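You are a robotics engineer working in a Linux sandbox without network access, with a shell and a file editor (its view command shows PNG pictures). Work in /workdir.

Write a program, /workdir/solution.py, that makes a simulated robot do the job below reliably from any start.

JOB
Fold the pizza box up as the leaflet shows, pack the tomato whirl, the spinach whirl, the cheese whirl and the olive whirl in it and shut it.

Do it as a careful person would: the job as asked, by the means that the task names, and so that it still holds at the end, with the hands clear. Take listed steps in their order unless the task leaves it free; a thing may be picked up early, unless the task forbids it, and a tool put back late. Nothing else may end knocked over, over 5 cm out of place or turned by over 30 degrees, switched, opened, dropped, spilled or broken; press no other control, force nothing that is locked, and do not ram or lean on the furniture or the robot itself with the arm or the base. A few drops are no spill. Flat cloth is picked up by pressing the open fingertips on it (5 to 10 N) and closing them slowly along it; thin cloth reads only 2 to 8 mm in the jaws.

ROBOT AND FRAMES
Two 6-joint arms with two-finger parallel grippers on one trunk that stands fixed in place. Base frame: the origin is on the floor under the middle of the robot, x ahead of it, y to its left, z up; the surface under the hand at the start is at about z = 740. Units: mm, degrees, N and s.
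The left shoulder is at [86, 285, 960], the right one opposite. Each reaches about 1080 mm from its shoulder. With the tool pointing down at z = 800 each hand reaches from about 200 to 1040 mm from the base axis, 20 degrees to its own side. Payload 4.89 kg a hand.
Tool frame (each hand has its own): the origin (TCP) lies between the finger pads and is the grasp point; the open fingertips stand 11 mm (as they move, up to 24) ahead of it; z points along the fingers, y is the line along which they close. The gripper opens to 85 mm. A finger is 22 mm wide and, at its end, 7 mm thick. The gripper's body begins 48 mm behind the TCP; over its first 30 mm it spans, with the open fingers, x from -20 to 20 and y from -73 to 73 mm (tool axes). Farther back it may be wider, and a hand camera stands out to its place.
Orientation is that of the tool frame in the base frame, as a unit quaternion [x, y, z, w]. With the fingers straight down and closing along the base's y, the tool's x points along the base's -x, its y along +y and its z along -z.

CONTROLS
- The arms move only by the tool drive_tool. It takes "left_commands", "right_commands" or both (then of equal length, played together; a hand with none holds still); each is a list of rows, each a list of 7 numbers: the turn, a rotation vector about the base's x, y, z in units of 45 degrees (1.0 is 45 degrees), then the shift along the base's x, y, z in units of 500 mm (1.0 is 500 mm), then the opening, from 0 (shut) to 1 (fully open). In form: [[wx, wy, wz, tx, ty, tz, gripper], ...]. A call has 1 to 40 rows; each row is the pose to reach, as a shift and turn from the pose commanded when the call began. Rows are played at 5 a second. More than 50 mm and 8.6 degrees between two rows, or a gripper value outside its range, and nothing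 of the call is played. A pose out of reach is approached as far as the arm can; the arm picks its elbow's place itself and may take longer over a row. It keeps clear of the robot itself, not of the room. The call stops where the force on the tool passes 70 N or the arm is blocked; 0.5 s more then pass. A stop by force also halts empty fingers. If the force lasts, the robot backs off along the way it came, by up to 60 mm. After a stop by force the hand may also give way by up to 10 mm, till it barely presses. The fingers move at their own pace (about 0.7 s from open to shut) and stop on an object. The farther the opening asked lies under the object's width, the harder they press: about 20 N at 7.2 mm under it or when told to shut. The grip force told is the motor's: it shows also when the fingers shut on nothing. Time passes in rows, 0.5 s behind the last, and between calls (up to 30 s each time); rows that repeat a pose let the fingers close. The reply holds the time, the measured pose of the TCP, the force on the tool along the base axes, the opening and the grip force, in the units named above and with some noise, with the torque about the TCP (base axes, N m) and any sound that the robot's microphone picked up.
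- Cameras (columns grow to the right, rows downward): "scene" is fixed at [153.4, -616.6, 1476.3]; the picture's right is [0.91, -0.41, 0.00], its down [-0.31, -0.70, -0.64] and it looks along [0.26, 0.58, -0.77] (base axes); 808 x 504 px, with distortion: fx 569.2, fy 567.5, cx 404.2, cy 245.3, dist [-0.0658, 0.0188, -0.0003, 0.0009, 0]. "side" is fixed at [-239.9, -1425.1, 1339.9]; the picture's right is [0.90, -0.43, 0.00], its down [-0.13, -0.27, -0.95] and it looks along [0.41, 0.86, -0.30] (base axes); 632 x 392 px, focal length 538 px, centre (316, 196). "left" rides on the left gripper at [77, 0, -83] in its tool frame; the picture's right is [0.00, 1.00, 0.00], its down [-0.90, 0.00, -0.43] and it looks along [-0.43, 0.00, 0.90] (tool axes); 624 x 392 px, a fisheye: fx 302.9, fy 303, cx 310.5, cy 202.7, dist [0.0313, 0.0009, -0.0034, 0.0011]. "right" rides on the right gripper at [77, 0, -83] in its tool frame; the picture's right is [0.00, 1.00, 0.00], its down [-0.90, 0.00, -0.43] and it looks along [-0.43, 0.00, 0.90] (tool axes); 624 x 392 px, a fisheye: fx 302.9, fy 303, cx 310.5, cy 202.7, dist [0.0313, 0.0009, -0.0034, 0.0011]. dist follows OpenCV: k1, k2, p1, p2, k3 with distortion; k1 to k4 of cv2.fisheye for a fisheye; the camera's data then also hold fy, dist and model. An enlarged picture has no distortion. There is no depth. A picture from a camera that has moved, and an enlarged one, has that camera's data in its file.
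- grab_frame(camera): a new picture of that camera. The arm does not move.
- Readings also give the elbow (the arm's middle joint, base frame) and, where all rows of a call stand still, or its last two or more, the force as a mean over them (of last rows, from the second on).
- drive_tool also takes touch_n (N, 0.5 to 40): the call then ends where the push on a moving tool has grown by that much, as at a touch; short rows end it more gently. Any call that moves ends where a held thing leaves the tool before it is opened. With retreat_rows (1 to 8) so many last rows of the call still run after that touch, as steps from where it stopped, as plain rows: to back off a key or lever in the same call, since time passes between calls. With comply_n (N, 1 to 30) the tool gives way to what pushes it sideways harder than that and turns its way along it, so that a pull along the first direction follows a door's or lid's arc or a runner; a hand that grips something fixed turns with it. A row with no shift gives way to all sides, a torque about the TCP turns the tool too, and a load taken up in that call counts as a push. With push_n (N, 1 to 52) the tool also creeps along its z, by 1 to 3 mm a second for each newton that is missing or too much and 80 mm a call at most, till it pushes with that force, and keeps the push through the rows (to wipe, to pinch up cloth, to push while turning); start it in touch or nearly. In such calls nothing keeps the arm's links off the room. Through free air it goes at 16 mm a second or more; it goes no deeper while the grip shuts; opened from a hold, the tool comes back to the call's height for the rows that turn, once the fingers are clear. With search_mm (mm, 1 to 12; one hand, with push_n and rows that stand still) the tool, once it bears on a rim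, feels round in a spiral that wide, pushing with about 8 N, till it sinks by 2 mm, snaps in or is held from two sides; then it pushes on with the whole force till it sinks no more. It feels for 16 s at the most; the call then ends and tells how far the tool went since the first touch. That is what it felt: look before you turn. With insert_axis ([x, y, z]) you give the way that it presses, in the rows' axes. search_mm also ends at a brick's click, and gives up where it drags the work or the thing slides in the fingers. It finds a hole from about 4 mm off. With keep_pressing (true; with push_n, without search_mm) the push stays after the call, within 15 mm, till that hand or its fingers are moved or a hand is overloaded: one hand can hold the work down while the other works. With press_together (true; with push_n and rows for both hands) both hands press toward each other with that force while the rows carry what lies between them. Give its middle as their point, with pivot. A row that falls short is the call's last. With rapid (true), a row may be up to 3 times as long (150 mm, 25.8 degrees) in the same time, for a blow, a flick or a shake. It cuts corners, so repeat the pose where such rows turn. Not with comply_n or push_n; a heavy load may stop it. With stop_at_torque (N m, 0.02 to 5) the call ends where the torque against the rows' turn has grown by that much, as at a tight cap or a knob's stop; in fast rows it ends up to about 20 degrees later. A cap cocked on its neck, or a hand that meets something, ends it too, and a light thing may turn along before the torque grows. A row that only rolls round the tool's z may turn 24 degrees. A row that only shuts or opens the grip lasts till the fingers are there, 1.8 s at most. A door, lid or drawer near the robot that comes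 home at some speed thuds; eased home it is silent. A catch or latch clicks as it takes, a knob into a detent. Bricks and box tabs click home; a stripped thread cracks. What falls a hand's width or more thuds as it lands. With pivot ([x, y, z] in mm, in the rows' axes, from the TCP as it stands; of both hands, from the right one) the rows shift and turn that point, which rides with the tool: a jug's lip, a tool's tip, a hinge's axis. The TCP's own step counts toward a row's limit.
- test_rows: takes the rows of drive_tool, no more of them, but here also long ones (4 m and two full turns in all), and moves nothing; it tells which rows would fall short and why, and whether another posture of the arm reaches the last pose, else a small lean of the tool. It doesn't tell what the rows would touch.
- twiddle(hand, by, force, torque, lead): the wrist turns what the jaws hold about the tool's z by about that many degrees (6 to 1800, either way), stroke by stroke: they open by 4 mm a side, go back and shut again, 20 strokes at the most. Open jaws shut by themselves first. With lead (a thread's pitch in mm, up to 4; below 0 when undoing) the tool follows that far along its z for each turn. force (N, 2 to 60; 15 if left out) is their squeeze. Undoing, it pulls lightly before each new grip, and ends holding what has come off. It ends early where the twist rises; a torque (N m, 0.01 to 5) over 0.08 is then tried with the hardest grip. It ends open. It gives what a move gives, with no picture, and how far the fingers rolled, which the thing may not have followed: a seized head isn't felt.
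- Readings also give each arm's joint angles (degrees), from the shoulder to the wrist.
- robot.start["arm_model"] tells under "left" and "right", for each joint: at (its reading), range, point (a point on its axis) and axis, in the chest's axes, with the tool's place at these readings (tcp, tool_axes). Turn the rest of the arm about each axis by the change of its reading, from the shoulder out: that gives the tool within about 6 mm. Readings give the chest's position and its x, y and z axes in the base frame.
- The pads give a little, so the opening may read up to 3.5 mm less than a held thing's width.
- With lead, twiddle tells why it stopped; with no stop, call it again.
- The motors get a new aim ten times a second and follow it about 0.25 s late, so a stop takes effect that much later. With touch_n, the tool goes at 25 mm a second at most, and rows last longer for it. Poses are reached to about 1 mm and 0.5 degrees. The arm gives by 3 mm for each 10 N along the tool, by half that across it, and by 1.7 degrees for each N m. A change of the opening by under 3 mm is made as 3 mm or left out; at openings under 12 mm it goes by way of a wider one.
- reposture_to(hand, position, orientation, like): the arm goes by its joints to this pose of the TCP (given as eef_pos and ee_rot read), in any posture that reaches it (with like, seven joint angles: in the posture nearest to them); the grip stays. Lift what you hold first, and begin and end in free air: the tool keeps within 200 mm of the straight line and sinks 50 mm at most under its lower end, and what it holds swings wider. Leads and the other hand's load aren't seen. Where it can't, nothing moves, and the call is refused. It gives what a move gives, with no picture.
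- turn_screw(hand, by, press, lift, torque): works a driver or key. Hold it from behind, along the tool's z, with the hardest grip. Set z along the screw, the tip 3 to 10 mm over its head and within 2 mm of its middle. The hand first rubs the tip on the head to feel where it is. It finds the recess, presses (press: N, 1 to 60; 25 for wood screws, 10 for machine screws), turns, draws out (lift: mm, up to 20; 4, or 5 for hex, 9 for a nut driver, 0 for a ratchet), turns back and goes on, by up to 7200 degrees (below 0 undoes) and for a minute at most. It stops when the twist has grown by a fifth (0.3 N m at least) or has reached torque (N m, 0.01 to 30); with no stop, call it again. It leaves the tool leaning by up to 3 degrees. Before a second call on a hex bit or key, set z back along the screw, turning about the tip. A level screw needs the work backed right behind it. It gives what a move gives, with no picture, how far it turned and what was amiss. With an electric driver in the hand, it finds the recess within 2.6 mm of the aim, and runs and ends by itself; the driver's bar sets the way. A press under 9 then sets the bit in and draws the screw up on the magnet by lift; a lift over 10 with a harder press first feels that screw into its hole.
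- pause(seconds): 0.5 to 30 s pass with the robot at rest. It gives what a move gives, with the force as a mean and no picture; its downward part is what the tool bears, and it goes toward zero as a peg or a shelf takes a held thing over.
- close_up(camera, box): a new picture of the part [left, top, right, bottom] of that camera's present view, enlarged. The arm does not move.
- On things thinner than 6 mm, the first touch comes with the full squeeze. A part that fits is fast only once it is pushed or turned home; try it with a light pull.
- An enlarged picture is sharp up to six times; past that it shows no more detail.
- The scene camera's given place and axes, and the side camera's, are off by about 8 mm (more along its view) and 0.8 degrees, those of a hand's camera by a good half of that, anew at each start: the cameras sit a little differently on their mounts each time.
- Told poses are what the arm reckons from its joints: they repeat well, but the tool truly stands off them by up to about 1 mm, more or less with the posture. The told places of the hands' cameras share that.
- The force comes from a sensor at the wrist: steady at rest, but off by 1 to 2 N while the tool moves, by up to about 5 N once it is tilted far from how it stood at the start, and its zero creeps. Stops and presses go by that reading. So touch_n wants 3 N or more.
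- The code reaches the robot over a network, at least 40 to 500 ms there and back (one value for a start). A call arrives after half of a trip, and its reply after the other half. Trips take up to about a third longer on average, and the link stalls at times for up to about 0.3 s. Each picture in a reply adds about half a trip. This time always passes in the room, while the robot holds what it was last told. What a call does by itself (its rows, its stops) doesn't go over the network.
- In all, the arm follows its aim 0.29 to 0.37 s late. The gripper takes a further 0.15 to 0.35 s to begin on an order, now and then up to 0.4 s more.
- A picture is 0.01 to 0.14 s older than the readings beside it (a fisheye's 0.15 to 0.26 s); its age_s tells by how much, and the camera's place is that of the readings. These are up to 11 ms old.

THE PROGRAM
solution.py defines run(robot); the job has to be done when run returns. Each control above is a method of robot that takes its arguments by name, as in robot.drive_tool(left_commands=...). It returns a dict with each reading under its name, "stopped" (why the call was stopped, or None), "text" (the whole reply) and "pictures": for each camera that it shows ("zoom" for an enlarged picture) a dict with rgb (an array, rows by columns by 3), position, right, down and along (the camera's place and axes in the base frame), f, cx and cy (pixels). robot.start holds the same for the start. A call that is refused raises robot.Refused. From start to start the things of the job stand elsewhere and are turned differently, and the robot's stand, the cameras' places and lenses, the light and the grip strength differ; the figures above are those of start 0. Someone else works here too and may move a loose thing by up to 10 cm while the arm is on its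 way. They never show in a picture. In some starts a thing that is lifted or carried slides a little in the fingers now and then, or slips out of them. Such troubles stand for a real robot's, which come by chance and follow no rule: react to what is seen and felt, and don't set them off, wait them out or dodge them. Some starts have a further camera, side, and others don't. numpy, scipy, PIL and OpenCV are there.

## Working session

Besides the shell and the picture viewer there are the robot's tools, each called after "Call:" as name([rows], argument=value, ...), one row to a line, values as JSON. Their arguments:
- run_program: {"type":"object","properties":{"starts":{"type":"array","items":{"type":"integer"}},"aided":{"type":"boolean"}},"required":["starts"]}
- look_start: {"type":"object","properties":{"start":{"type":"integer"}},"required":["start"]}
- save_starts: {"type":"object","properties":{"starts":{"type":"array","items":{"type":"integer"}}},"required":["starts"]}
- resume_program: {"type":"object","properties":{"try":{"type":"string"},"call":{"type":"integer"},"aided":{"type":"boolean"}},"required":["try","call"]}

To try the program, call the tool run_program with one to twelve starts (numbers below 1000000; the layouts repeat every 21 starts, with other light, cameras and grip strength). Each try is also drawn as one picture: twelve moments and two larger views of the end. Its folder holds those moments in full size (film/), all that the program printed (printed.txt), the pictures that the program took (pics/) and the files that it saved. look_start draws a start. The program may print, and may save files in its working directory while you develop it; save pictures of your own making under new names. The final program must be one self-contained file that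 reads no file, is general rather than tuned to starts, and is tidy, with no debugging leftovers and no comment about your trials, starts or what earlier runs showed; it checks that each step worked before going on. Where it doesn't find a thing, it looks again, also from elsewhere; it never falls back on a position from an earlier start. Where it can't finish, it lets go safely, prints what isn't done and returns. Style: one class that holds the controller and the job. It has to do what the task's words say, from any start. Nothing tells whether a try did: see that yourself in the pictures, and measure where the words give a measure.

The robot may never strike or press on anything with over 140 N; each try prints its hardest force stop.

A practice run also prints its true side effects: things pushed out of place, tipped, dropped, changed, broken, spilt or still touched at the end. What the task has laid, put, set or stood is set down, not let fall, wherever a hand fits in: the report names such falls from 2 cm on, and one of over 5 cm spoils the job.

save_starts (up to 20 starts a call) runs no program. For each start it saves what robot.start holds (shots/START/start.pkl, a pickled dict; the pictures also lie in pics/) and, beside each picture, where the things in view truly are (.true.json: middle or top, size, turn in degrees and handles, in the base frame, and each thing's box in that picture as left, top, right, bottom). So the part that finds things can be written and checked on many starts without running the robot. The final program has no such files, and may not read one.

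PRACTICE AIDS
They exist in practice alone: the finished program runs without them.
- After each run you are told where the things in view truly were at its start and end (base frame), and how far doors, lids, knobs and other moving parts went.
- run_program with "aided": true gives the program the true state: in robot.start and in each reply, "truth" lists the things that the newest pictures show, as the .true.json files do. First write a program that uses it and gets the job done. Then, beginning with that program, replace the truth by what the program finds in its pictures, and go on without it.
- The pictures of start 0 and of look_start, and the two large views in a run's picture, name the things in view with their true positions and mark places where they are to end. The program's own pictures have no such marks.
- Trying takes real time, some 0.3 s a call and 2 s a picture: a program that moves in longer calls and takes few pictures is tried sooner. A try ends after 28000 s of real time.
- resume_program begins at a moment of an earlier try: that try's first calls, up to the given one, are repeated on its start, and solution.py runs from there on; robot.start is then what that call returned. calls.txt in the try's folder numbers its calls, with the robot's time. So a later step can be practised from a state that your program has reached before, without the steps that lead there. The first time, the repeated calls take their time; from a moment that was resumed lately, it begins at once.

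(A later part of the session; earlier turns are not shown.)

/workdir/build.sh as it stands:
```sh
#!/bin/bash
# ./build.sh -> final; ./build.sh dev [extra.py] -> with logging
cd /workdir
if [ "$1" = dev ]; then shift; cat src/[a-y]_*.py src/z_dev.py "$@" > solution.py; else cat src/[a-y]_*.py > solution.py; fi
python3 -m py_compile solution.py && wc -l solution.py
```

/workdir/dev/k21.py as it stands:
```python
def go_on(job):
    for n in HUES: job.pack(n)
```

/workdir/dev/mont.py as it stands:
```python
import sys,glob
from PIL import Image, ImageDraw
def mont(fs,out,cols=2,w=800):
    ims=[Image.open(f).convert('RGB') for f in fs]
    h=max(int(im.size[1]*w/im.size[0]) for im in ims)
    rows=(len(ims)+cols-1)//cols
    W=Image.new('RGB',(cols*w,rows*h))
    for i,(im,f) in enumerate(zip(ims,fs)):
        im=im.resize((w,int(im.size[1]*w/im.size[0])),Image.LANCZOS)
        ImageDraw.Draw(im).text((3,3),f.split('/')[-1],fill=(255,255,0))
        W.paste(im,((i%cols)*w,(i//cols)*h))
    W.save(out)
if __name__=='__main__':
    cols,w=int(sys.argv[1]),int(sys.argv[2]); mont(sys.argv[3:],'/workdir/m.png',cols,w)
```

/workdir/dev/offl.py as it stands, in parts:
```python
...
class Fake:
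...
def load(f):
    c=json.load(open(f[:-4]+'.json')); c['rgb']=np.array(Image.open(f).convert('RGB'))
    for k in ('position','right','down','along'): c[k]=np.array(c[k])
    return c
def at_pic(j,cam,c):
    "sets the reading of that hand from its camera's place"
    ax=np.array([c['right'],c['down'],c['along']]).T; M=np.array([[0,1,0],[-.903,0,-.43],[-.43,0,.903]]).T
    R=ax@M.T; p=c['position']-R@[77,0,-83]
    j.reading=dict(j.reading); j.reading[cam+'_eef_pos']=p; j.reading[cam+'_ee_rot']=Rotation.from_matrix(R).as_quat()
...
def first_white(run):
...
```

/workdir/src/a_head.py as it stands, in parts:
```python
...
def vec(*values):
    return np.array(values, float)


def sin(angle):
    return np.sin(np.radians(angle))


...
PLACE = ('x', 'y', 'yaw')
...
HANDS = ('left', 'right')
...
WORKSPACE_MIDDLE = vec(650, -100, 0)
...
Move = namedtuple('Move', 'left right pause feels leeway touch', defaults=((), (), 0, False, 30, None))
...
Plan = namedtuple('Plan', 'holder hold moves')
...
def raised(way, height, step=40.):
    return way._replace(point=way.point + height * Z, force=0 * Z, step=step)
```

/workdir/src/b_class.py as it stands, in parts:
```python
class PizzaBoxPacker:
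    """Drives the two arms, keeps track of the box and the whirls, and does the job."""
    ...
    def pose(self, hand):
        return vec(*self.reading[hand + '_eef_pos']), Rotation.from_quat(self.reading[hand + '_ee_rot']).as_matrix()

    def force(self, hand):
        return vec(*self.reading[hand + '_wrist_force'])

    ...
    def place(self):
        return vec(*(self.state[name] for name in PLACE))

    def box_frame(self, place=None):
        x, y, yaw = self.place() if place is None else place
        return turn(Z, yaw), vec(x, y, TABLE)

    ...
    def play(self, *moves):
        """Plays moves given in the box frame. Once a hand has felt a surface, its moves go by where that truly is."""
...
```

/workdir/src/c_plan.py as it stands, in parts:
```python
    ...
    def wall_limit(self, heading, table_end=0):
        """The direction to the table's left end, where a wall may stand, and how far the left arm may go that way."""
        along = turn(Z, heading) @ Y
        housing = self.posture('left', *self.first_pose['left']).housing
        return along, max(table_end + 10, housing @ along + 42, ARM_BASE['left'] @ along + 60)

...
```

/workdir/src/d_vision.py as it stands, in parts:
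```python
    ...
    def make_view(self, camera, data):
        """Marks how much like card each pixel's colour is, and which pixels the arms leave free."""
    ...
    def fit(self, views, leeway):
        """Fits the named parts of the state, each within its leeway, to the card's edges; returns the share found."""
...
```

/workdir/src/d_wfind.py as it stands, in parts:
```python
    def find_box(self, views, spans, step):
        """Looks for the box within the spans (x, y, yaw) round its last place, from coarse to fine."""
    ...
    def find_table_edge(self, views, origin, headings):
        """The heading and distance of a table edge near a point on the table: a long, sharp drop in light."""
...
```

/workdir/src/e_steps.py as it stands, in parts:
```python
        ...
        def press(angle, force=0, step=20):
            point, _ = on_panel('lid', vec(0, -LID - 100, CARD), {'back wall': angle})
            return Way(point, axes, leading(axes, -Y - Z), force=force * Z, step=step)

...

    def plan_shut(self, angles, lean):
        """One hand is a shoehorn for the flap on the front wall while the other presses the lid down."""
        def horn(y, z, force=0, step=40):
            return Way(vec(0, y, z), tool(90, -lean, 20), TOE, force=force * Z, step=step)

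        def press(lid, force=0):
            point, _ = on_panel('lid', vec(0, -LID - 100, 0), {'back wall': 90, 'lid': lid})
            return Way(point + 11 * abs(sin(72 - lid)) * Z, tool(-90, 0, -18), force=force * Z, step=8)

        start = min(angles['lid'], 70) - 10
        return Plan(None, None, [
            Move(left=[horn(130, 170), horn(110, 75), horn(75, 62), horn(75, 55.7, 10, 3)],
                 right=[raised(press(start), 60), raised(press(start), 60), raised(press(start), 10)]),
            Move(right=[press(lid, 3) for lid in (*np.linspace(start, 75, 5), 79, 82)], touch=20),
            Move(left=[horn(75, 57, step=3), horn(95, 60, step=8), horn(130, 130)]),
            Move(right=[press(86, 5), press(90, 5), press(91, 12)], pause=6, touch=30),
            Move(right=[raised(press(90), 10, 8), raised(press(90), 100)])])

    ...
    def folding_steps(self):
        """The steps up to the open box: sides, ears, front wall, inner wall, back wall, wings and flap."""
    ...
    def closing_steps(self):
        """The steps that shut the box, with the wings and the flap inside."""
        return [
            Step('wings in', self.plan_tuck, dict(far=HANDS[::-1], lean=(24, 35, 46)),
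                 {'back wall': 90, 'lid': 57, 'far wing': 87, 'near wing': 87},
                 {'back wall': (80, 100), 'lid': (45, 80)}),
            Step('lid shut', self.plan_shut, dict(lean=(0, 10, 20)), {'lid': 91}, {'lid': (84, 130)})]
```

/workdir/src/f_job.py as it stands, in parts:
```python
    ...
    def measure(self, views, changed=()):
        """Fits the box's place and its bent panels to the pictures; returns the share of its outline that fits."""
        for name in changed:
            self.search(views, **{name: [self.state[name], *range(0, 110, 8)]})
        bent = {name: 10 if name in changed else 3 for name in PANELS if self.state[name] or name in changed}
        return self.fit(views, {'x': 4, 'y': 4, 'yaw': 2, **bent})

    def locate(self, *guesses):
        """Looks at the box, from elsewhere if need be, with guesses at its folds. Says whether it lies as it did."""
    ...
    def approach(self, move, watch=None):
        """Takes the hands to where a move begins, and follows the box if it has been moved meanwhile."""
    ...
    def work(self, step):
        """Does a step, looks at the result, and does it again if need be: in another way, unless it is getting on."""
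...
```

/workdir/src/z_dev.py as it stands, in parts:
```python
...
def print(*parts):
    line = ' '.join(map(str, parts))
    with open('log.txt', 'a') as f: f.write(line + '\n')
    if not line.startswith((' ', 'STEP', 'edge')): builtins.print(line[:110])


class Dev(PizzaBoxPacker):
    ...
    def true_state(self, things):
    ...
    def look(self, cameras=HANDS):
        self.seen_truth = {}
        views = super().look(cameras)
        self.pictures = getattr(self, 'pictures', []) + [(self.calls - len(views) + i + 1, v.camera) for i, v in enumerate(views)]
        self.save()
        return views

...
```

View /workdir/runs/080_start844/film.png

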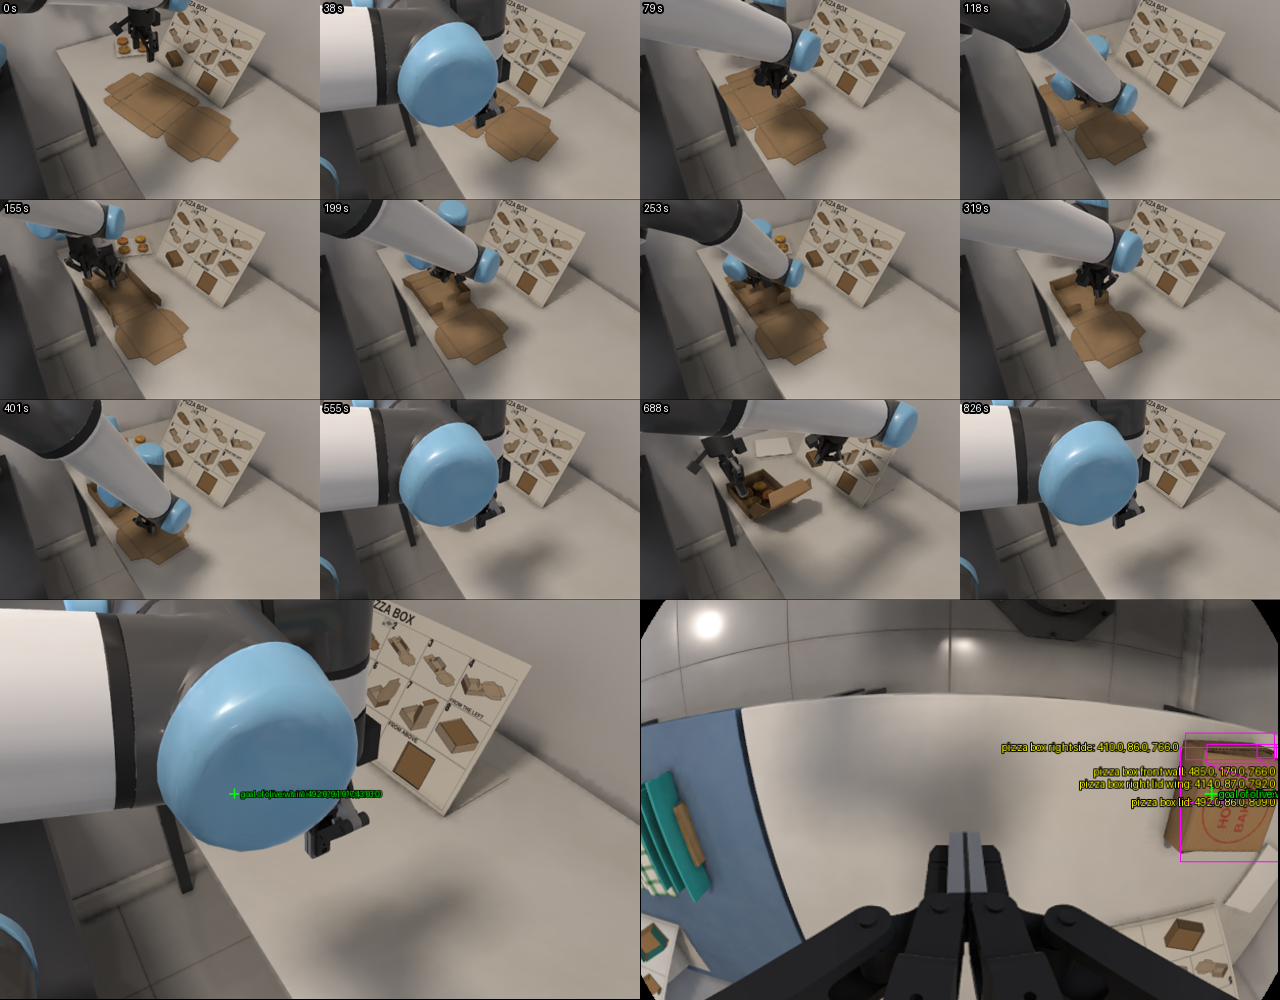

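```bash
cd /workdir; tail -75 runs/080_start844/calls.txt | cut -c1-140; ls runs/080_start844/pics | grep png | tail -44 | tr '\n' ' '
```

```text
323 687.6 s drive_tool
324 687.7 s grab_frame
325 688.0 s grab_frame
326 690.2 s drive_tool
327 692.7 s drive_tool
328 702.0 s drive_tool
329 705.2 s drive_tool
330 707.4 s drive_tool
331 710.2 s drive_tool
332 710.3 s grab_frame
333 710.6 s grab_frame
334 714.1 s drive_tool
335 714.2 s grab_frame
336 714.5 s grab_frame
337 718.0 s drive_tool
338 721.5 s drive_tool
339 723.7 s drive_tool
340 726.6 s drive_tool
341 726.8 s grab_frame
342 727.0 s grab_frame
343 730.6 s drive_tool
344 730.7 s grab_frame
345 730.9 s grab_frame
346 734.3 s drive_tool
347 737.2 s drive_tool
348 739.4 s drive_tool
349 742.4 s drive_tool
350 742.5 s grab_frame
351 742.7 s grab_frame
352 746.4 s drive_tool
353 746.5 s grab_frame
354 746.8 s grab_frame
355 750.2 s drive_tool
356 753.1 s drive_tool
357 755.3 s drive_tool
358 758.3 s drive_tool
359 758.4 s grab_frame
360 758.6 s grab_frame
361 762.3 s drive_tool
362 762.4 s grab_frame
363 762.6 s grab_frame
364 766.0 s drive_tool
365 769.0 s drive_tool
366 771.1 s drive_tool
367 774.1 s drive_tool
368 774.2 s grab_frame
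369 774.4 s grab_frame
370 778.1 s drive_tool
371 778.2 s grab_frame
372 778.5 s grab_frame
373 782.0 s drive_tool
374 784.9 s drive_tool
375 787.1 s drive_tool
376 790.0 s drive_tool
377 790.1 s grab_frame
378 790.3 s grab_frame
379 794.1 s drive_tool
380 794.2 s grab_frame
381 794.4 s grab_frame
382 797.8 s drive_tool
383 800.8 s drive_tool
384 803.0 s drive_tool
385 805.9 s drive_tool
386 806.0 s grab_frame
387 806.3 s grab_frame
388 810.0 s drive_tool
389 810.1 s grab_frame
390 810.4 s grab_frame
391 813.8 s drive_tool
392 816.7 s drive_tool
393 818.9 s drive_tool
394 821.8 s drive_tool
395 822.0 s grab_frame
396 822.2 s grab_frame
397 825.5 s drive_tool
```

```bash
cd /workdir && P=runs/080_start844/pics; python3 dev/mont.py 2 624 $P/368_left.png $P/369_right.png $P/376_left.png $P/377_right.png $P/379_left.png $P/386_left.png; for r in runs/063_start10 runs/065_start424 runs/059_start4; do grep -A14 "STEP wings in" $r/log.txt | cut -c1-190; done
```

```text
STEP wings in #312 far=right lean=12 splay=0 t684
 fit#315 0.92 [594.4 -84.3   4.9] err [ 0.3  2.6 -0.1] fw=94/? wt=87/? iw=102/? bw=36/40 lid=14/10 fla=93/92 fs=90/89 ffe=85/? fbe=89/94 fw=46/45 ns=89/89 nfe=87/90 nbe=91/96 nw=53/54 t688
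  #316 l [-0.4  0.9 -0.1] [-0.7  0.2  0.3] r [0.1 0.3 0.4] [ 0.3 -0.2  2. ]  [ 0.3  2.6 -0.1]
  #317 l [0.8 0.7 0.1] [-7.4  1.1  0.3] r [-0.4  0.3  0.8] [ 7.4 -0.6  0.2] fw=97 nw=105 [ 3.3  2.6 -0.8]
  #318 l [1.8 0.7 2.6] [-4.2  2.2  3.4] r [-1.5 -0.7  0.5] [ 2.9 -2.   1.9] wt=90 lid=43 fla=99 ffe=90 fw=91 nw=107 [ 4.7 -0.3 -5. ]
  #319 l [2.6 0.2 1.2] [-0.4  1.1  1.5] r [-2.3  0.2 -0.4] [ 0.5 -0.6  1.9] fw=89 iw=89 fw=87 nw=87 [ -1.5  16.6 -12.3]
  #320 l [ 0.1  0.6 -0.3] [-0.8  0.4 -0.2] r [-0.1 -0.1  0.5] [0.6 0.1 1. ] lid=61 fla=92 [ -1.3  17.  -12.6]
 fit#323 0.82 [ 595.8 -101.6   17.3] err [ 0.1 -0.3 -0.1] fw=90/89 wt=86/90 iw=102/89 bw=81/? lid=63/61 fla=92/92 fs=91/89 ffe=85/90 fbe=89/? fw=90/87 ns=89/? nfe=87/90 nbe=91/? nw=85/87 t71
 fit#323 0.82 [ 595.7 -101.7   17.3] err [-0.  -0.4 -0.1] fw=91/89 wt=86/90 iw=102/89 bw=81/? lid=63/61 fla=92/92 fs=91/89 ffe=85/90 fbe=89/? fw=56/87 ns=89/? nfe=87/90 nbe=91/? nw=77/87 t71
STEP lid shut #323 lean=0 t712
 fit#326 0.69 [ 594.8 -101.8   17.6] err [-1.2 -0.5  0.1] fw=88/89 wt=87/90 iw=102/89 bw=82/83 lid=63/61 fla=93/92 fs=90/? ffe=85/90 fbe=89/? fw=89/87 ns=90/? nfe=87/90 nbe=91/? nw=86/87 t71
 fit#326 0.69 [ 594.8 -101.8   17.6] err [-1.2 -0.5  0.1] fw=88/89 wt=87/90 iw=102/89 bw=82/83 lid=63/61 fla=93/92 fs=90/? ffe=85/90 fbe=89/? fw=89/87 ns=90/? nfe=87/90 nbe=91/? nw=86/87 t71
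  #327 l [-0.5  0.4 -1. ] [-0.7  0.7  8.4] r [0.2 0.3 0.5] [0.3 0.1 0.9] ns=89 [-1.1 -0.5  0.1]
  #328 r [-0.1 -0.1  0.1] [0.5 0.6 4.6] lid=81 fla=100 [-1.1 -0.5  0.1]
  #329 l [-0.2  0.5 -0. ] [-1.5  1.2  0.1] bw=91 fla=96 fs=89 [-1.  -0.4  0.1]
STEP wings in #336 far=right lean=24 t810
 fit#339 0.94 [493.9  89.    7.4] err [ 1.2  0.8 -0.1] fw=90/? wt=90/? iw=90/? bw=38/40 lid=10/7 fla=90/91 fs=92/89 ffe=86/? fbe=90/94 fw=54/52 ns=89/89 nfe=86/? nbe=91/96 nw=60/59 t816
  #340 l [-0.1  0.2  0.4] [-0.7  0.5  0.5] r [-0.9  0.2 -0.2] [-1.8  0.9 -1. ]  [ 1.2  0.8 -0.1]
  #341 l [ 0.3 -0.1 -0.1] [-6.2  0.9  0.5] r [-1.3 -0.6  0.1] [ 4.4  0.7 -0.1] fw=99 nw=102 [0.9 0.3 0. ]
  #342 l [1.  0.5 0.7] [-4.   1.4  1.6] r [-1.7 -0.1  1.1] [ 2.7  0.6 -0.1] wt=90 lid=38 nfe=90 nw=100 [ 1.9 -7.   1.1]
  #343 l [ 1.4 -0.1  0.6] [-4.5  1.1  1.5] r [-2.8 -0.2  0.3] [ 2.2  1.4 -0.6] iw=89 lid=63 ffe=90 [ 2.6 -3.7  0.7]
  #344 l [-0.1  0.4  0.4] [-0.2  0.9  0.1] r [-0.2 -0.5  0.2] [-1.7  0.9 -2.2] fbe=94 fw=87 nw=87 [ 1.2 -3.7  0.7]
 fit#347 0.97 [491.5  92.9   6.9] err [-1.4 -0.2 -0.3] fw=91/89 wt=90/90 iw=90/89 bw=87/? lid=63/62 fla=90/91 fs=90/? ffe=86/90 fbe=90/? fw=89/87 ns=92/89 nfe=85/90 nbe=91/? nw=88/87 t842
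STEP lid shut #347 lean=0 t842
 fit#350 0.90 [491.7  94.    6.8] err [-0.9  1.  -0.1] fw=89/89 wt=90/90 iw=90/89 bw=85/88 lid=64/62 fla=90/91 fs=89/? ffe=86/90 fbe=90/? fw=89/87 ns=90/? nfe=85/90 nbe=91/? nw=88/87 t848
  #351 l [-0.8  0.4 -1.7] [-1.5  1.3  7.4] r [-0.5 -0.4 -0.1] [-1.5  1.   0.3] ns=89 [-1.1  0.8 -0.3]
  #352 r [-1.  -0.7 -0.7] [-1.8 -0.9  3.2] lid=82 fla=98 [-1.1  0.8 -0.3]
  #353 l [-0.5 -0.2  0.4] [-0.3  0.3  0.8] bw=91 fla=96 fs=89 [-1.1  1.2  0. ]
  #355 r [-1.2 -1.  -2.4] [-1.5  1.4  8.7] lid=92 fla=89 nfe=90 [-0.6  1.7  0.1]
  #356 r [-0.8 -0.8  0.4] [-1.7  0.7 -0.6] ffe=90 [-0.6  1.7  0.1]
STEP wings in #350 far=right lean=12 splay=15 t697
 fit#353 0.95 [497.3  87.5   7.1] err [ 0.8  0.  -0.1] fw=89/? wt=90/? iw=90/? bw=39/40 lid=11/10 fla=89/92 fs=90/89 ffe=86/? fbe=90/93 fw=47/45 ns=87/89 nfe=86/? nbe=91/96 nw=57/55 t701
  #354 l [ 0.2 -0.3  0.3] [0.3 0.5 0.2] r [ 0.6 -0.  -0.1] [ 0.4 -0.7  0.2]  [ 0.8  0.  -0.1]
  #355 l [ 0.5 -0.3  0.4] [-5.7  0.   0. ] r [ 0.2 -0.3  0.6] [ 6.4 -0.8  0.9] fw=97 nw=102 [0.4 0.5 0.2]
  #356 l [ 0.6 -0.5  0.6] [-3.8  1.   0.1] r [-0.3 -0.6  1.3] [ 4.9 -0.6  1.8] wt=90 lid=40 nfe=90 [ 2.3 -6.9 -0.2]
  #357 l [1.3 0.1 0.4] [-2.9  1.6  0.1] r [-0.5 -0.2  0.3] [ 4.  -1.   1.5] iw=89 lid=66 ffe=90 [ 1.3 -4.5 -0.6]
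  #358 l [ 0.6 -0.8 -0.2] [ 0.3  0.2 -0.2] r [ 0.7 -0.2  0.3] [ 0.6 -0.3 -0.1] fbe=93 fw=87 nw=87 [ 0.3 -3.9 -0.2]
 fit#361 0.96 [496.2  91.4   7.8] err [-0.6  0.1  0.3] fw=90/89 wt=90/90 iw=90/89 bw=84/? lid=66/66 fla=88/92 fs=89/? ffe=86/90 fbe=90/? fw=88/87 ns=91/89 nfe=85/90 nbe=91/? nw=88/87 t726
STEP lid shut #361 lean=0 t726
 fit#364 0.93 [496.1  93.3   7.7] err [-0.5  1.9  0. ] fw=89/89 wt=90/90 iw=90/89 bw=83/86 lid=68/66 fla=89/92 fs=89/? ffe=86/90 fbe=90/? fw=88/87 ns=90/? nfe=85/90 nbe=91/? nw=89/87 t730
  #365 l [-0.5  0.1 -1.9] [-1.1  1.5  8.3] r [ 0.6 -0.1  0.3] [ 0.4 -0.4  0.1] ns=89 [-0.6  2.   0.1]
  #366 r [ 0.6 -1.2 -0.4] [ 0.1 -2.1  3. ] lid=82 fla=98 [-0.8  2.2  0.5]
  #367 l [ 0.  -1.   0.2] [-0.1  0.2 -0.5] fla=96 fs=89 [-0.9  2.   0.3]
  #369 r [-0.1 -1.1 -2.3] [1.  0.5 9.1] lid=92 fla=91 [-0.9  2.   0.3]
  #370 r [ 0.8 -0.1  0.7] [ 0.1 -0.1 -0.4] ffe=90 [-0.8  2.2  0.5]
```

View /workdir/m.png

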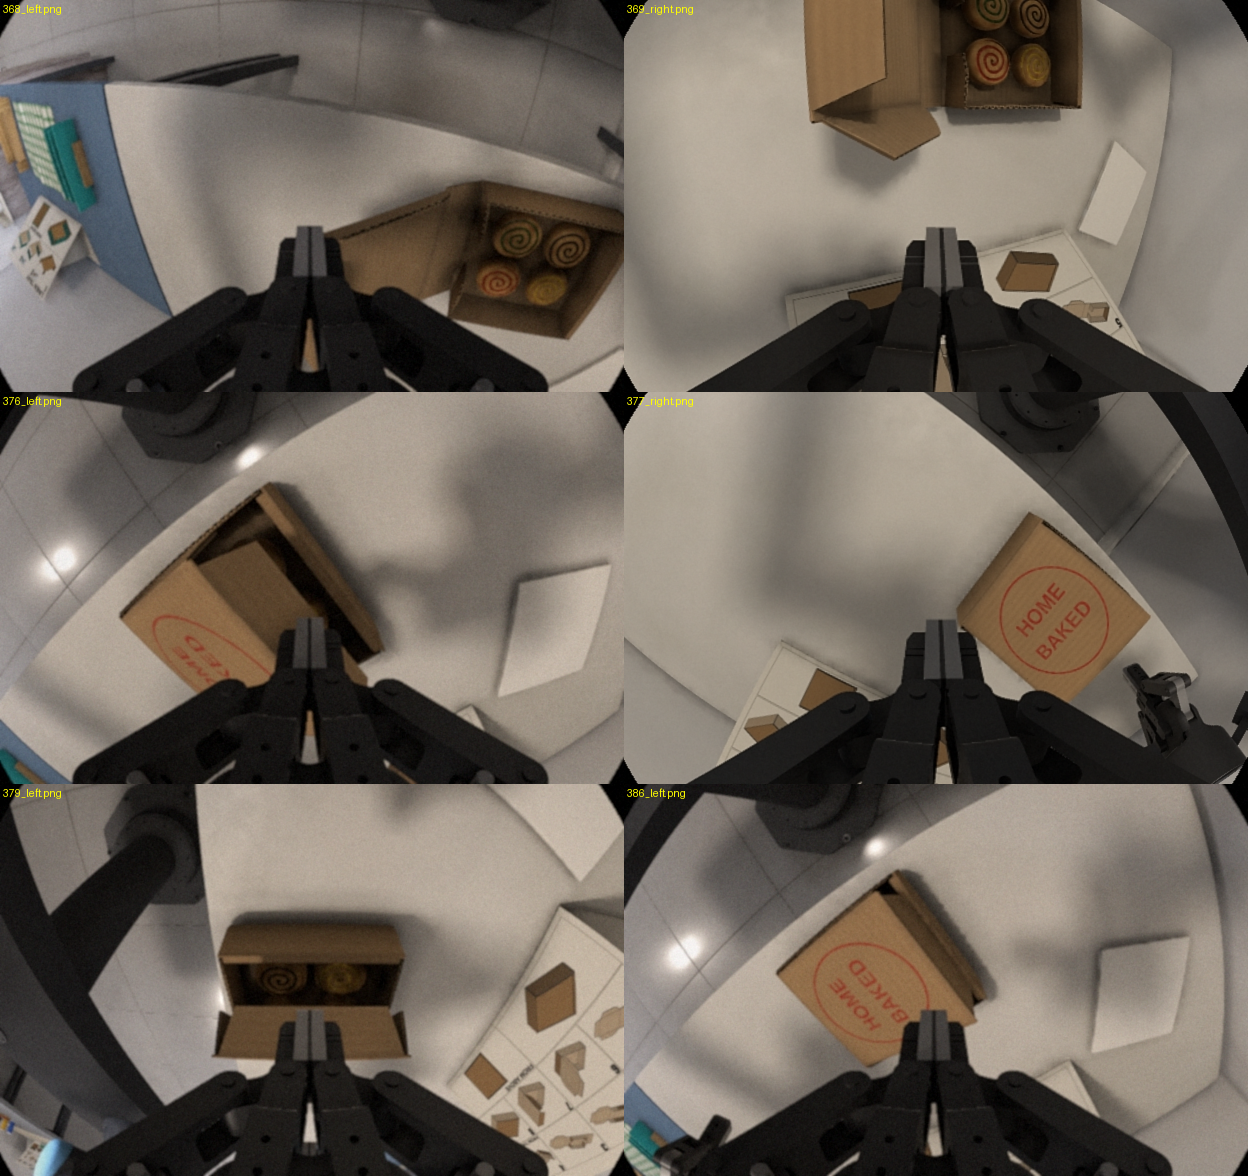

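```bash
cd /workdir && ls runs/080_start844/pics | grep png | head -14 | tr '\n' ' '; cat > dev/mknote.py <<'E'
"mknote.py RUN pic_left pic_right 'state dict' -> /tmp/note.py with NOTE2 (mounts from the survey, place from the given pictures)"
exec(open('/workdir/dev/offl.py').read())
import base64
run=sys.argv[1]; P=f'/workdir/runs/{run}/pics/'
pics=sorted([f for f in glob.glob(P+'*.png') if not os.path.basename(f).startswith('000')],key=lambda f:int(os.path.basename(f).split('_')[0]))
st=pickle.load(open('/workdir/shots/0/start.pkl','rb'))
j=PizzaBoxPacker(Fake(st)); j.white=first_white(run)
def pair(fs,opening=0):
    for f in fs:
        h=f.split('_')[-1][:-4]; at_pic(j,h,load(f)); j.reading[h+'_opening']=opening
    return [j.make_view(f.split('_')[-1][:-4],load(f)) for f in fs]
first=pair([P+'000_left.png',P+'000_right.png'],85); j.first_pose={h:j.pose(h) for h in HANDS}
first.append(j.make_view('scene',load(P+'000_scene.png')))
j.state.update(zip(PLACE,WORKSPACE_MIDDLE)); j.find_box(first,(300,420,60),60)
views=sum((pair(pics[i:i+2]) for i in (0,2,4)),[])
j.find_box(views,(20,20,6),20)
print(j.fit(views,{'x':15,'y':15,'yaw':5,**{(h,i):5 if i<3 else .7 for h in HANDS for i in range(6)}}),j.place(),[vec(*(j.state[h,i] for i in range(6))) for h in HANDS])
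j.table_edge=j.find_table_edge(views,j.box_frame()[1],np.arange(-70,71,1.)); j.wall=j.wall_limit(j.table_edge[0],float(sys.argv[3]))
for s in j.folding_steps(): j.state.update(s.leaves)
j.state.update(eval(sys.argv[2]))
note=None
for k,arg in enumerate(sys.argv[4:]):
    a,b,*ch=arg.split(',')
    V=pair([P+a+'_left.png',P+b+'_right.png']); 
    if k==0: j.find_box(V,(20,20,6),10)
    s=j.measure(V,ch); print(arg,'%.2f'%s,j.place(),{n:round(float(j.state[n])) for n in ('back wall','lid','flap','front wall','wall top','far wing','near wing')})
    note=note or dict(state=dict(j.state),white=j.white,edge=j.table_edge,wall=j.wall)
open('/tmp/note.py','w').write(f'''
NOTE2 = {base64.b64encode(pickle.dumps(note))!r}
def run(robot):
    import pickle, base64
    n = pickle.loads(base64.b64decode(NOTE2)); job = Dev(robot)
    job.state.update(n['state']); job.white, job.table_edge, job.wall = n['white'], n['edge'], n['wall']
    job.seen_truth = {{}}; job.steps = {{s.name: s for s in job.folding_steps() + job.closing_steps()}}
    try: go_on(job)
    except Trouble as trouble: print('GAVE UP', trouble)
''')
E
python3 dev/mknote.py 080_start844 "dict(x=492,y=92,yaw=4,**{'back wall':90,'lid':57,'far wing':87,'near wing':87})" 600 "376,377,back wall,lid,far wing,near wing" 379,380 386,387,lid 389,390 395,396,lid
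```

```text
000_left.png 000_right.png 000_scene.png 000_side.png 003_left.png 004_right.png 007_left.png 008_right.png 010_left.png 011_right.png 014_left.png 016_left.png 019_left.png 022_left.png 0.9918962722852512 [591.   -1.6  15.8] [array([ 0.2,  4.1, -9.1, -0.4,  0.2, -0.2]), array([-2.2,  5.4,  6.8, -0.1,  0.4, -0.4])]
376,377,back wall,lid,far wing,near wing 0.96 [488.3  90.3   4.4] {'back wall': 89, 'lid': 60, 'flap': 88, 'front wall': 90, 'wall top': 90, 'far wing': 88, 'near wing': 86}
379,380 0.91 [489.2  92.2   4.5] {'back wall': 87, 'lid': 62, 'flap': 88, 'front wall': 90, 'wall top': 90, 'far wing': 87, 'near wing': 87}
386,387,lid 0.96 [487.4  90.2   4.6] {'back wall': 88, 'lid': 77, 'flap': 88, 'front wall': 89, 'wall top': 90, 'far wing': 87, 'near wing': 85}
389,390 0.93 [489.1  92.5   4.5] {'back wall': 87, 'lid': 79, 'flap': 88, 'front wall': 90, 'wall top': 90, 'far wing': 88, 'near wing': 86}
395,396,lid 0.96 [487.5  90.2   4.6] {'back wall': 88, 'lid': 77, 'flap': 88, 'front wall': 90, 'wall top': 90, 'far wing': 88, 'near wing': 85}
```

```bash
cd /workdir && cat > dev/k22.py <<'E'
def go_on(job):
    job.locate(job.steps['wings in'].leaves)
    step = job.steps['lid shut']
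    plan = partial(step.planner, lean=0)
    job.approach(plan(job.state).moves[0])
    a, b, *rest = plan(job.state).moves
    job.play(a)
    job.look()
    for way in b.right:
        job.play(b._replace(right=[way]))
        t = job.true_state(job.truth); print('   ', {k: t.get(k) for k in ('lid', 'flap', 'back wall', 'front wall')}, t.get('place'), job.force('left'))
    job.play(*rest)
E
./build.sh dev dev/k22.py /tmp/note.py
```

```text
1542 solution.py
```

Call:
resume_program(try="080_start844", call=331, aided=true)

```text
start 844: the program ran to its end; ended at 730 s after 17 calls; force stops 0; side effects: pizza box lid is still touched; picture: runs/081_start844/film.png
truly, at the start (base frame, mm): pizza box middle [592.0, -2.0, 741.0], turned -164.0 degrees; tomato whirl middle [687.0, 440.0, 761.0], turned 69.0 degrees; pizza box inside top [592.0, -4.0, 743.0], turned -164.0 degrees; spinach whirl middle [657.0, 360.0, 761.0], turned 139.0 degrees; cheese whirl middle [772.0, 408.0, 761.0], turned -151.0 degrees; olive whirl middle [741.0, 328.0, 761.0], turned -81.0 degrees; pizza box right side middle [490.0, -31.0, 741.0], turned to 0.0 degrees (shut 90.0, open 0.0); pizza box back wall middle [622.0, -109.0, 741.0], turned to -0.0 degrees (shut 90.0, open 0.0); pizza box front wall middle [562.0, 104.0, 741.0], turned to -0.0 degrees (shut 90.0, open 0.0); pizza box right back ear middle [520.0, -137.0, 741.0], turned to 0.0 degrees (shut 90.0, open 0.0); pizza box right front ear middle [460.0, 78.0, 741.0], turned to -0.0 degrees (shut 90.0, open 0.0); pizza box left side middle [694.0, 26.0, 741.0], turned to 0.0 degrees (shut 90.0, open 0.0); pizza box wall top middle [555.0, 131.0, 741.0], turned to -0.0 degrees (shut 90.0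, open 0.0); pizza box inner wall middle [548.0, 157.0, 741.0], turned to 0.0 degrees (shut 90.0, open 0.0); pizza box left back ear middle [723.0, -80.0, 741.0], turned to 0.0 degrees (shut 90.0, open 0.0); pizza box left front ear middle [664.0, 134.0, 741.0], turned to -0.0 degrees (shut 90.0, open 0.0)
truly, at the end (base frame, mm): pizza box middle [491.0, 91.0, 741.0], turned -176.0 degrees; tomato whirl middle [525.0, 59.0, 754.0], turned 25.0 degrees; pizza box inside top [491.0, 89.0, 743.0], turned -176.0 degrees; spinach whirl middle [460.0, 55.0, 754.0], turned 93.0 degrees; cheese whirl middle [520.0, 126.0, 754.0], turned 163.0 degrees; olive whirl middle [456.0, 120.0, 754.0], turned -127.0 degrees; pizza box lid middle [491.0, 84.0, 809.0], turned to 75.5 degrees (shut 90.0, open 0.0); pizza box lid flap middle [485.0, 166.0, 809.0], turned to 95.1 degrees (shut 90.0, open 0.0); pizza box right lid wing middle [413.0, 86.0, 792.0], turned to 87.4 degrees (shut 90.0, open 0.0); pizza box left lid wing middle [568.0, 98.0, 792.0], turned to 87.4 degrees (shut 90.0, open 0.0); pizza box wall top middle [484.0, 174.0, 789.0], turned to 92.7 degrees (shut 90.0, open 0.0); pizza box inner wall middle [485.0, 170.0, 766.0], turned to 86.5 degrees (shut 90.0, open 0.0); pizza box right side middle [409.0, 85.0, 766.0], turned to 89.4 degrees (shut 90.0, open 0.0); pizza box front wall middle [484.0, 177.0, 766.0], turned to 89.4 degrees (shut 90.0, open 0.0); pizza box left side middle [572.0, 97.0, 766.0], turned to 89.4 degrees (shut 90.0, open 0.0); pizza box back wall middle [497.0, 5.0, 766.0], turned to 90.8 degrees (shut 90.0, open 0.0)
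truly, parts that move: pizza box right side turns from 90 (shut) to 0 (open) degrees: 0 at the start, 0 to 146.7 on the way, 89.4 at the end; pizza box back wall turns from 90 (shut) to 0 (open) degrees: -0 at the start, -1 to 90.8 on the way, 90.8 at the end; pizza box front wall turns from 90 (shut) to 0 (open) degrees: -0 at the start, -0.1 to 90.6 on the way, 89.4 at the end; pizza box right back ear turns from 90 (shut) to 0 (open) degrees: 0 at the start, -27.9 to 164.7 on the way, 96.3 at the end; pizza box right front ear turns from 90 (shut) to 0 (open) degrees: -0 at the start, -27.9 to 146.8 on the way, 89.6 at the end; pizza box left side turns from 90 (shut) to 0 (open) degrees: 0 at the start, 0 to 146.6 on the way, 89.4 at the end; pizza box wall top turns from 90 (shut) to 0 (open) degrees: -0 at the start, -0 to 93 on the way, 92.7 at the end; pizza box inner wall turns from 90 (shut) to 0 (open) degrees: 0 at the start, 0 to 107.2 on the way, 86.5 at the end
GAVE UP stopped in row 3 (right hand): the force on the tool changed by as much as was asked; the commanded po
```

```bash
cd /workdir && cut -c1-220 runs/081_start844/log.txt
```

```text
 fit#2 0.96 [488.1  90.3   4.4] err [-1.6  0.5 -0.2] fw=90/89 wt=90/90 iw=90/89 bw=89/? lid=60/59 fla=88/91 fs=90/? ffe=85/90 fbe=91/? fw=88/87 ns=92/89 nfe=82/90 nbe=91/? nw=86/87 t710
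 fit#5 0.89 [489.3  92.1   4.5] err [-0.4  2.4  0.2] fw=90/89 wt=90/90 iw=90/89 bw=87/91 lid=62/59 fla=88/91 fs=89/? ffe=85/90 fbe=91/? fw=88/87 ns=90/? nfe=82/90 nbe=91/? nw=87/87 t714
  #6 l [-1.4  0.5 -2.9] [ 0.4 -1.3  3.1] r [-0.8  0.1 -0.1] [ 0.1 -0.6  0.9] ns=89 [-0.4  2.3 -0. ]
  #9 r [-0.5 -0.  -1.6] [ 0.3 -0.7  0.9] bw=91 [-0.4  2.4  0.2]
    {'lid': 58.9, 'flap': 91.4, 'back wall': 90.6, 'front wall': 89.4} [489.7  89.7   4.3] [ 0.7 -0.9  3. ]
  #10 r [-0.7 -0.9 -1.7] [-0.1 -0.7  0.8]  [-0.4  2.4  0.2]
    {'lid': 58.8, 'flap': 91.4, 'back wall': 90.6, 'front wall': 89.4} [489.7  89.7   4.3] [ 0.7 -0.8  3.5]
  #11 r [-0.6 -0.7 -1. ] [ 0.1 -2.6  1.9] lid=64 ns=89 [-0.4  2.3 -0. ]
    {'lid': 63.7, 'flap': 91.4, 'back wall': None, 'front wall': 89.4} [489.7  89.8   4.6] [ 0.8 -0.7  3.5]
  #12 r [-0.4 -0.5 -1.2] [-0.1 -0.4  3. ] lid=69 [-0.4  2.3 -0. ]
    {'lid': 69.4, 'flap': 91.4, 'back wall': None, 'front wall': 89.4} [489.7  89.8   4.6] [ 0.6 -0.9  3.5]
  #13 r [-0.7 -0.9 -0.6] [ 0.9 -1.3  3.2] lid=75 fla=95 [-0.4  2.3 -0. ]
    {'lid': 74.8, 'flap': 95.0, 'back wall': None, 'front wall': 89.4} [489.7  89.8   4.6] [ 0.7 -0.4  3.2]
  #14 r [-0.6 -2.   4. ] [-1.6 -5.4 14.6]  [-0.3  2.2  0.3]
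    {'lid': 75.5, 'flap': 94.6, 'back wall': None, 'front wall': 89.4} [489.6  89.9   4.3] [1.4 0.4 3.1]
  #15 r [-0.6 -2.8  8.3] [ -3.5 -10.3  23.7]  [-0.3  2.2  0.3]
    {'lid': 75.4, 'flap': 94.7, 'back wall': None, 'front wall': 89.4} [489.6  89.9   4.3] [1.8 0.7 2.5]
  #16 l [-1.2  0.3 -0.5] [-0.2 -0.9 -0.5] bw=91 fs=89 [-0.5  2.1  0.3]
   >> stopped in row 3 (right hand): the force on the tool changed by as much as was asked; the commanded pose now lies on the row's line, as far along as the tool got
  #17 r [ 0.1 -3.1 22.5] [ 0.7 -0.8  4.7] wt=93 iw=86 [-1.3  1.3  0.3]
GAVE UP stopped in row 3 (right hand): the force on the tool changed by as much as was asked; the commanded pose now lies on the row's line, as far along as the tool got
```

```bash
cd /workdir && python3 - <<'E'
def sub(f,a,b):
    s=open(f).read(); assert s.count(a)==1,(f,a,s.count(a)); open(f,'w').write(s.replace(a,b))
sub('src/e_steps.py','def plan_shut(self, angles, lean):','def plan_shut(self, angles, lean, overhang):')
sub('src/e_steps.py','''        start = min(angles['lid'], 70) - 10
        return Plan(None, None, [
            Move(left=[horn(130, 170), horn(110, 75), horn(75, 62), horn(75, 55.7, 10, 3)],
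                 right=[raised(press(start), 60), raised(press(start), 60), raised(press(start), 10)]),
            Move(right=[press(lid, 3) for lid in (*np.linspace(start, 75, 5), 79, 82)], touch=20),
            Move(left=[horn(75, 57, step=3), horn(95, 60, step=8), horn(130, 130)]),
''','''        start = min(angles['lid'], 70) - 10
        y, z = 78 - overhang, 54.6 + overhang * sin(20)
        return Plan(None, None, [
            Move(left=[horn(130, 170), horn(110, 75), horn(90, 63), horn(y, 62, step=8), horn(y, z, 10, 3)],
                 right=[raised(press(start), 60), raised(press(start), 60), raised(press(start), 10)]),
            Move(right=[press(lid, 4) for lid in (*np.linspace(start, 75, 5), 78, 80)], touch=20),
            Move(left=[horn(y, z + 1.5, step=3), horn(95, 60, step=8), horn(130, 130)]),
''')
sub('src/e_steps.py','''dict(lean=(0, 10, 20)), {'lid': 91}, {'lid': (84, 130)})]''','''dict(lean=(0, 10, 20), overhang=(6.5, 9)),
                 {'lid': 91}, {'lid': (84, 130)})]''')
E
cat > dev/k22.py <<'E'
def go_on(job):
    job.locate(job.steps['wings in'].leaves)
    job.work(job.steps['lid shut'])
E
./build.sh dev dev/k22.py /tmp/note.py
```

```text
1535 solution.py
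```

Call:
resume_program(try="080_start844", call=331, aided=true)

```text
start 844: the program ran to its end; ended at 738 s after 14 calls; force stops 0; side effects: none; picture: runs/082_start844/film.png
truly, at the start (base frame, mm): pizza box middle [592.0, -2.0, 741.0], turned -164.0 degrees; tomato whirl middle [687.0, 440.0, 761.0], turned 69.0 degrees; pizza box inside top [592.0, -4.0, 743.0], turned -164.0 degrees; spinach whirl middle [657.0, 360.0, 761.0], turned 139.0 degrees; cheese whirl middle [772.0, 408.0, 761.0], turned -151.0 degrees; olive whirl middle [741.0, 328.0, 761.0], turned -81.0 degrees; pizza box right side middle [490.0, -31.0, 741.0], turned to 0.0 degrees (shut 90.0, open 0.0); pizza box back wall middle [622.0, -109.0, 741.0], turned to -0.0 degrees (shut 90.0, open 0.0); pizza box front wall middle [562.0, 104.0, 741.0], turned to -0.0 degrees (shut 90.0, open 0.0); pizza box right back ear middle [520.0, -137.0, 741.0], turned to 0.0 degrees (shut 90.0, open 0.0); pizza box right front ear middle [460.0, 78.0, 741.0], turned to -0.0 degrees (shut 90.0, open 0.0); pizza box left side middle [694.0, 26.0, 741.0], turned to 0.0 degrees (shut 90.0, open 0.0); pizza box wall top middle [555.0, 131.0, 741.0], turned to -0.0 degrees (shut 90.0, open 0.0); pizza box inner wall middle [548.0, 157.0, 741.0], turned to 0.0 degrees (shut 90.0, open 0.0); pizza box left back ear middle [723.0, -80.0, 741.0], turned to 0.0 degrees (shut 90.0, open 0.0); pizza box left front ear middle [664.0, 134.0, 741.0], turned to -0.0 degrees (shut 90.0, open 0.0)
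truly, at the end (base frame, mm): pizza box inside top [490.0, 88.0, 743.0], turned -176.0 degrees; pizza box wall top middle [483.0, 173.0, 790.0], turned to 90.2 degrees (shut 90.0, open 0.0); pizza box back wall middle [496.0, 4.0, 766.0], turned to 90.6 degrees (shut 90.0, open 0.0); pizza box lid middle [490.0, 85.0, 786.0], turned to 91.7 degrees (shut 90.0, open 0.0); pizza box inner wall middle [484.0, 169.0, 766.0], turned to 88.9 degrees (shut 90.0, open 0.0); pizza box front wall middle [483.0, 176.0, 766.0], turned to 89.4 degrees (shut 90.0, open 0.0); pizza box right front ear middle [431.0, 169.0, 766.0], turned to 89.6 degrees (shut 90.0, open 0.0); pizza box lid flap middle [484.0, 165.0, 763.0], turned to 91.2 degrees (shut 90.0, open 0.0); pizza box right lid wing middle [412.0, 82.0, 767.0], turned to 87.8 degrees (shut 90.0, open 0.0); pizza box right side middle [408.0, 84.0, 766.0], turned to 89.7 degrees (shut 90.0, open 0.0); pizza box left side middle [571.0, 96.0, 766.0], turned to 89.6 degrees (shut 90.0, open 0.0); cooling board middle [714.0, 384.0, 745.0], turned 69.0 degrees; box leaflet middle [868.0, 41.0, 873.0], turned -86.0 degrees
truly, parts that move: pizza box right side turns from 90 (shut) to 0 (open) degrees: 0 at the start, 0 to 89.7 on the way, 89.7 at the end; pizza box back wall turns from 90 (shut) to 0 (open) degrees: -0 at the start, -0 to 90.7 on the way, 90.6 at the end; pizza box front wall turns from 90 (shut) to 0 (open) degrees: -0 at the start, -0 to 89.4 on the way, 89.4 at the end; pizza box right back ear turns from 90 (shut) to 0 (open) degrees: 0 at the start, 0 to 96.3 on the way, 96.3 at the end; pizza box right front ear turns from 90 (shut) to 0 (open) degrees: -0 at the start, -0 to 89.6 on the way, 89.6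 at the end; pizza box left side turns from 90 (shut) to 0 (open) degrees: 0 at the start, 0 to 89.6 on the way, 89.6 at the end; pizza box wall top turns from 90 (shut) to 0 (open) degrees: -0 at the start, -0 to 90.2 on the way, 90.2 at the end; pizza box inner wall turns from 90 (shut) to 0 (open) degrees: 0 at the start, 0 to 88.9 on the way, 88.9 at the end
```

Call:
resume_program(try="080_start844", call=340, aided=true)

```text
start 844: the program ran to its end; ended at 754 s after 14 calls; force stops 0; side effects: none; picture: runs/083_start844/film.png
truly, at the start (base frame, mm): pizza box middle [592.0, -2.0, 741.0], turned -164.0 degrees; tomato whirl middle [687.0, 440.0, 761.0], turned 69.0 degrees; pizza box inside top [592.0, -4.0, 743.0], turned -164.0 degrees; spinach whirl middle [657.0, 360.0, 761.0], turned 139.0 degrees; cheese whirl middle [772.0, 408.0, 761.0], turned -151.0 degrees; olive whirl middle [741.0, 328.0, 761.0], turned -81.0 degrees; pizza box right side middle [490.0, -31.0, 741.0], turned to 0.0 degrees (shut 90.0, open 0.0); pizza box back wall middle [622.0, -109.0, 741.0], turned to -0.0 degrees (shut 90.0, open 0.0); pizza box front wall middle [562.0, 104.0, 741.0], turned to -0.0 degrees (shut 90.0, open 0.0); pizza box right back ear middle [520.0, -137.0, 741.0], turned to 0.0 degrees (shut 90.0, open 0.0); pizza box right front ear middle [460.0, 78.0, 741.0], turned to -0.0 degrees (shut 90.0, open 0.0); pizza box left side middle [694.0, 26.0, 741.0], turned to 0.0 degrees (shut 90.0, open 0.0); pizza box wall top middle [555.0, 131.0, 741.0], turned to -0.0 degrees (shut 90.0, open 0.0); pizza box inner wall middle [548.0, 157.0, 741.0], turned to 0.0 degrees (shut 90.0, open 0.0); pizza box left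 back ear middle [723.0, -80.0, 741.0], turned to 0.0 degrees (shut 90.0, open 0.0); pizza box left front ear middle [664.0, 134.0, 741.0], turned to -0.0 degrees (shut 90.0, open 0.0)
truly, at the end (base frame, mm): pizza box middle [490.0, 89.0, 741.0], turned -176.0 degrees; pizza box inside top [490.0, 87.0, 743.0], turned -176.0 degrees; pizza box wall top middle [484.0, 172.0, 790.0], turned to 90.2 degrees (shut 90.0, open 0.0); pizza box front wall middle [483.0, 176.0, 766.0], turned to 89.4 degrees (shut 90.0, open 0.0); pizza box inner wall middle [484.0, 169.0, 766.0], turned to 88.9 degrees (shut 90.0, open 0.0); pizza box back wall middle [496.0, 3.0, 766.0], turned to 90.4 degrees (shut 90.0, open 0.0); pizza box lid flap middle [484.0, 164.0, 763.0], turned to 90.9 degrees (shut 90.0, open 0.0); pizza box right front ear middle [431.0, 168.0, 766.0], turned to 89.6 degrees (shut 90.0, open 0.0); pizza box lid middle [490.0, 85.0, 786.0], turned to 91.9 degrees (shut 90.0, open 0.0); pizza box right back ear middle [441.0, 5.0, 766.0], turned to 95.9 degrees (shut 90.0, open 0.0); pizza box right lid wing middle [413.0, 81.0, 767.0], turned to 87.8 degrees (shut 90.0, open 0.0); pizza box right side middle [408.0, 83.0, 766.0], turned to 89.7 degrees (shut 90.0, open 0.0); pizza box left side middle [571.0, 95.0, 766.0], turned to 89.6 degrees (shut 90.0, open 0.0); cooling board middle [714.0, 384.0, 745.0], turned 69.0 degrees; box leaflet middle [868.0, 41.0, 873.0], turned -86.0 degrees
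truly, parts that move: pizza box right side turns from 90 (shut) to 0 (open) degrees: 0 at the start, 0 to 89.7 on the way, 89.7 at the end; pizza box back wall turns from 90 (shut) to 0 (open) degrees: -0 at the start, -0 to 90.7 on the way, 90.4 at the end; pizza box front wall turns from 90 (shut) to 0 (open) degrees: -0 at the start, -0 to 89.4 on the way, 89.4 at the end; pizza box right back ear turns from 90 (shut) to 0 (open) degrees: 0 at the start, 0 to 95.9 on the way, 95.9 at the end; pizza box right front ear turns from 90 (shut) to 0 (open) degrees: -0 at the start, -0 to 89.6 on the way, 89.6 at the end; pizza box left side turns from 90 (shut) to 0 (open) degrees: 0 at the start, 0 to 89.6 on the way, 89.6 at the end; pizza box wall top turns from 90 (shut) to 0 (open) degrees: -0 at the start, -0 to 90.2 on the way, 90.2 at the end; pizza box inner wall turns from 90 (shut) to 0 (open) degrees: 0 at the start, 0 to 88.9 on the way, 88.9 at the end
```

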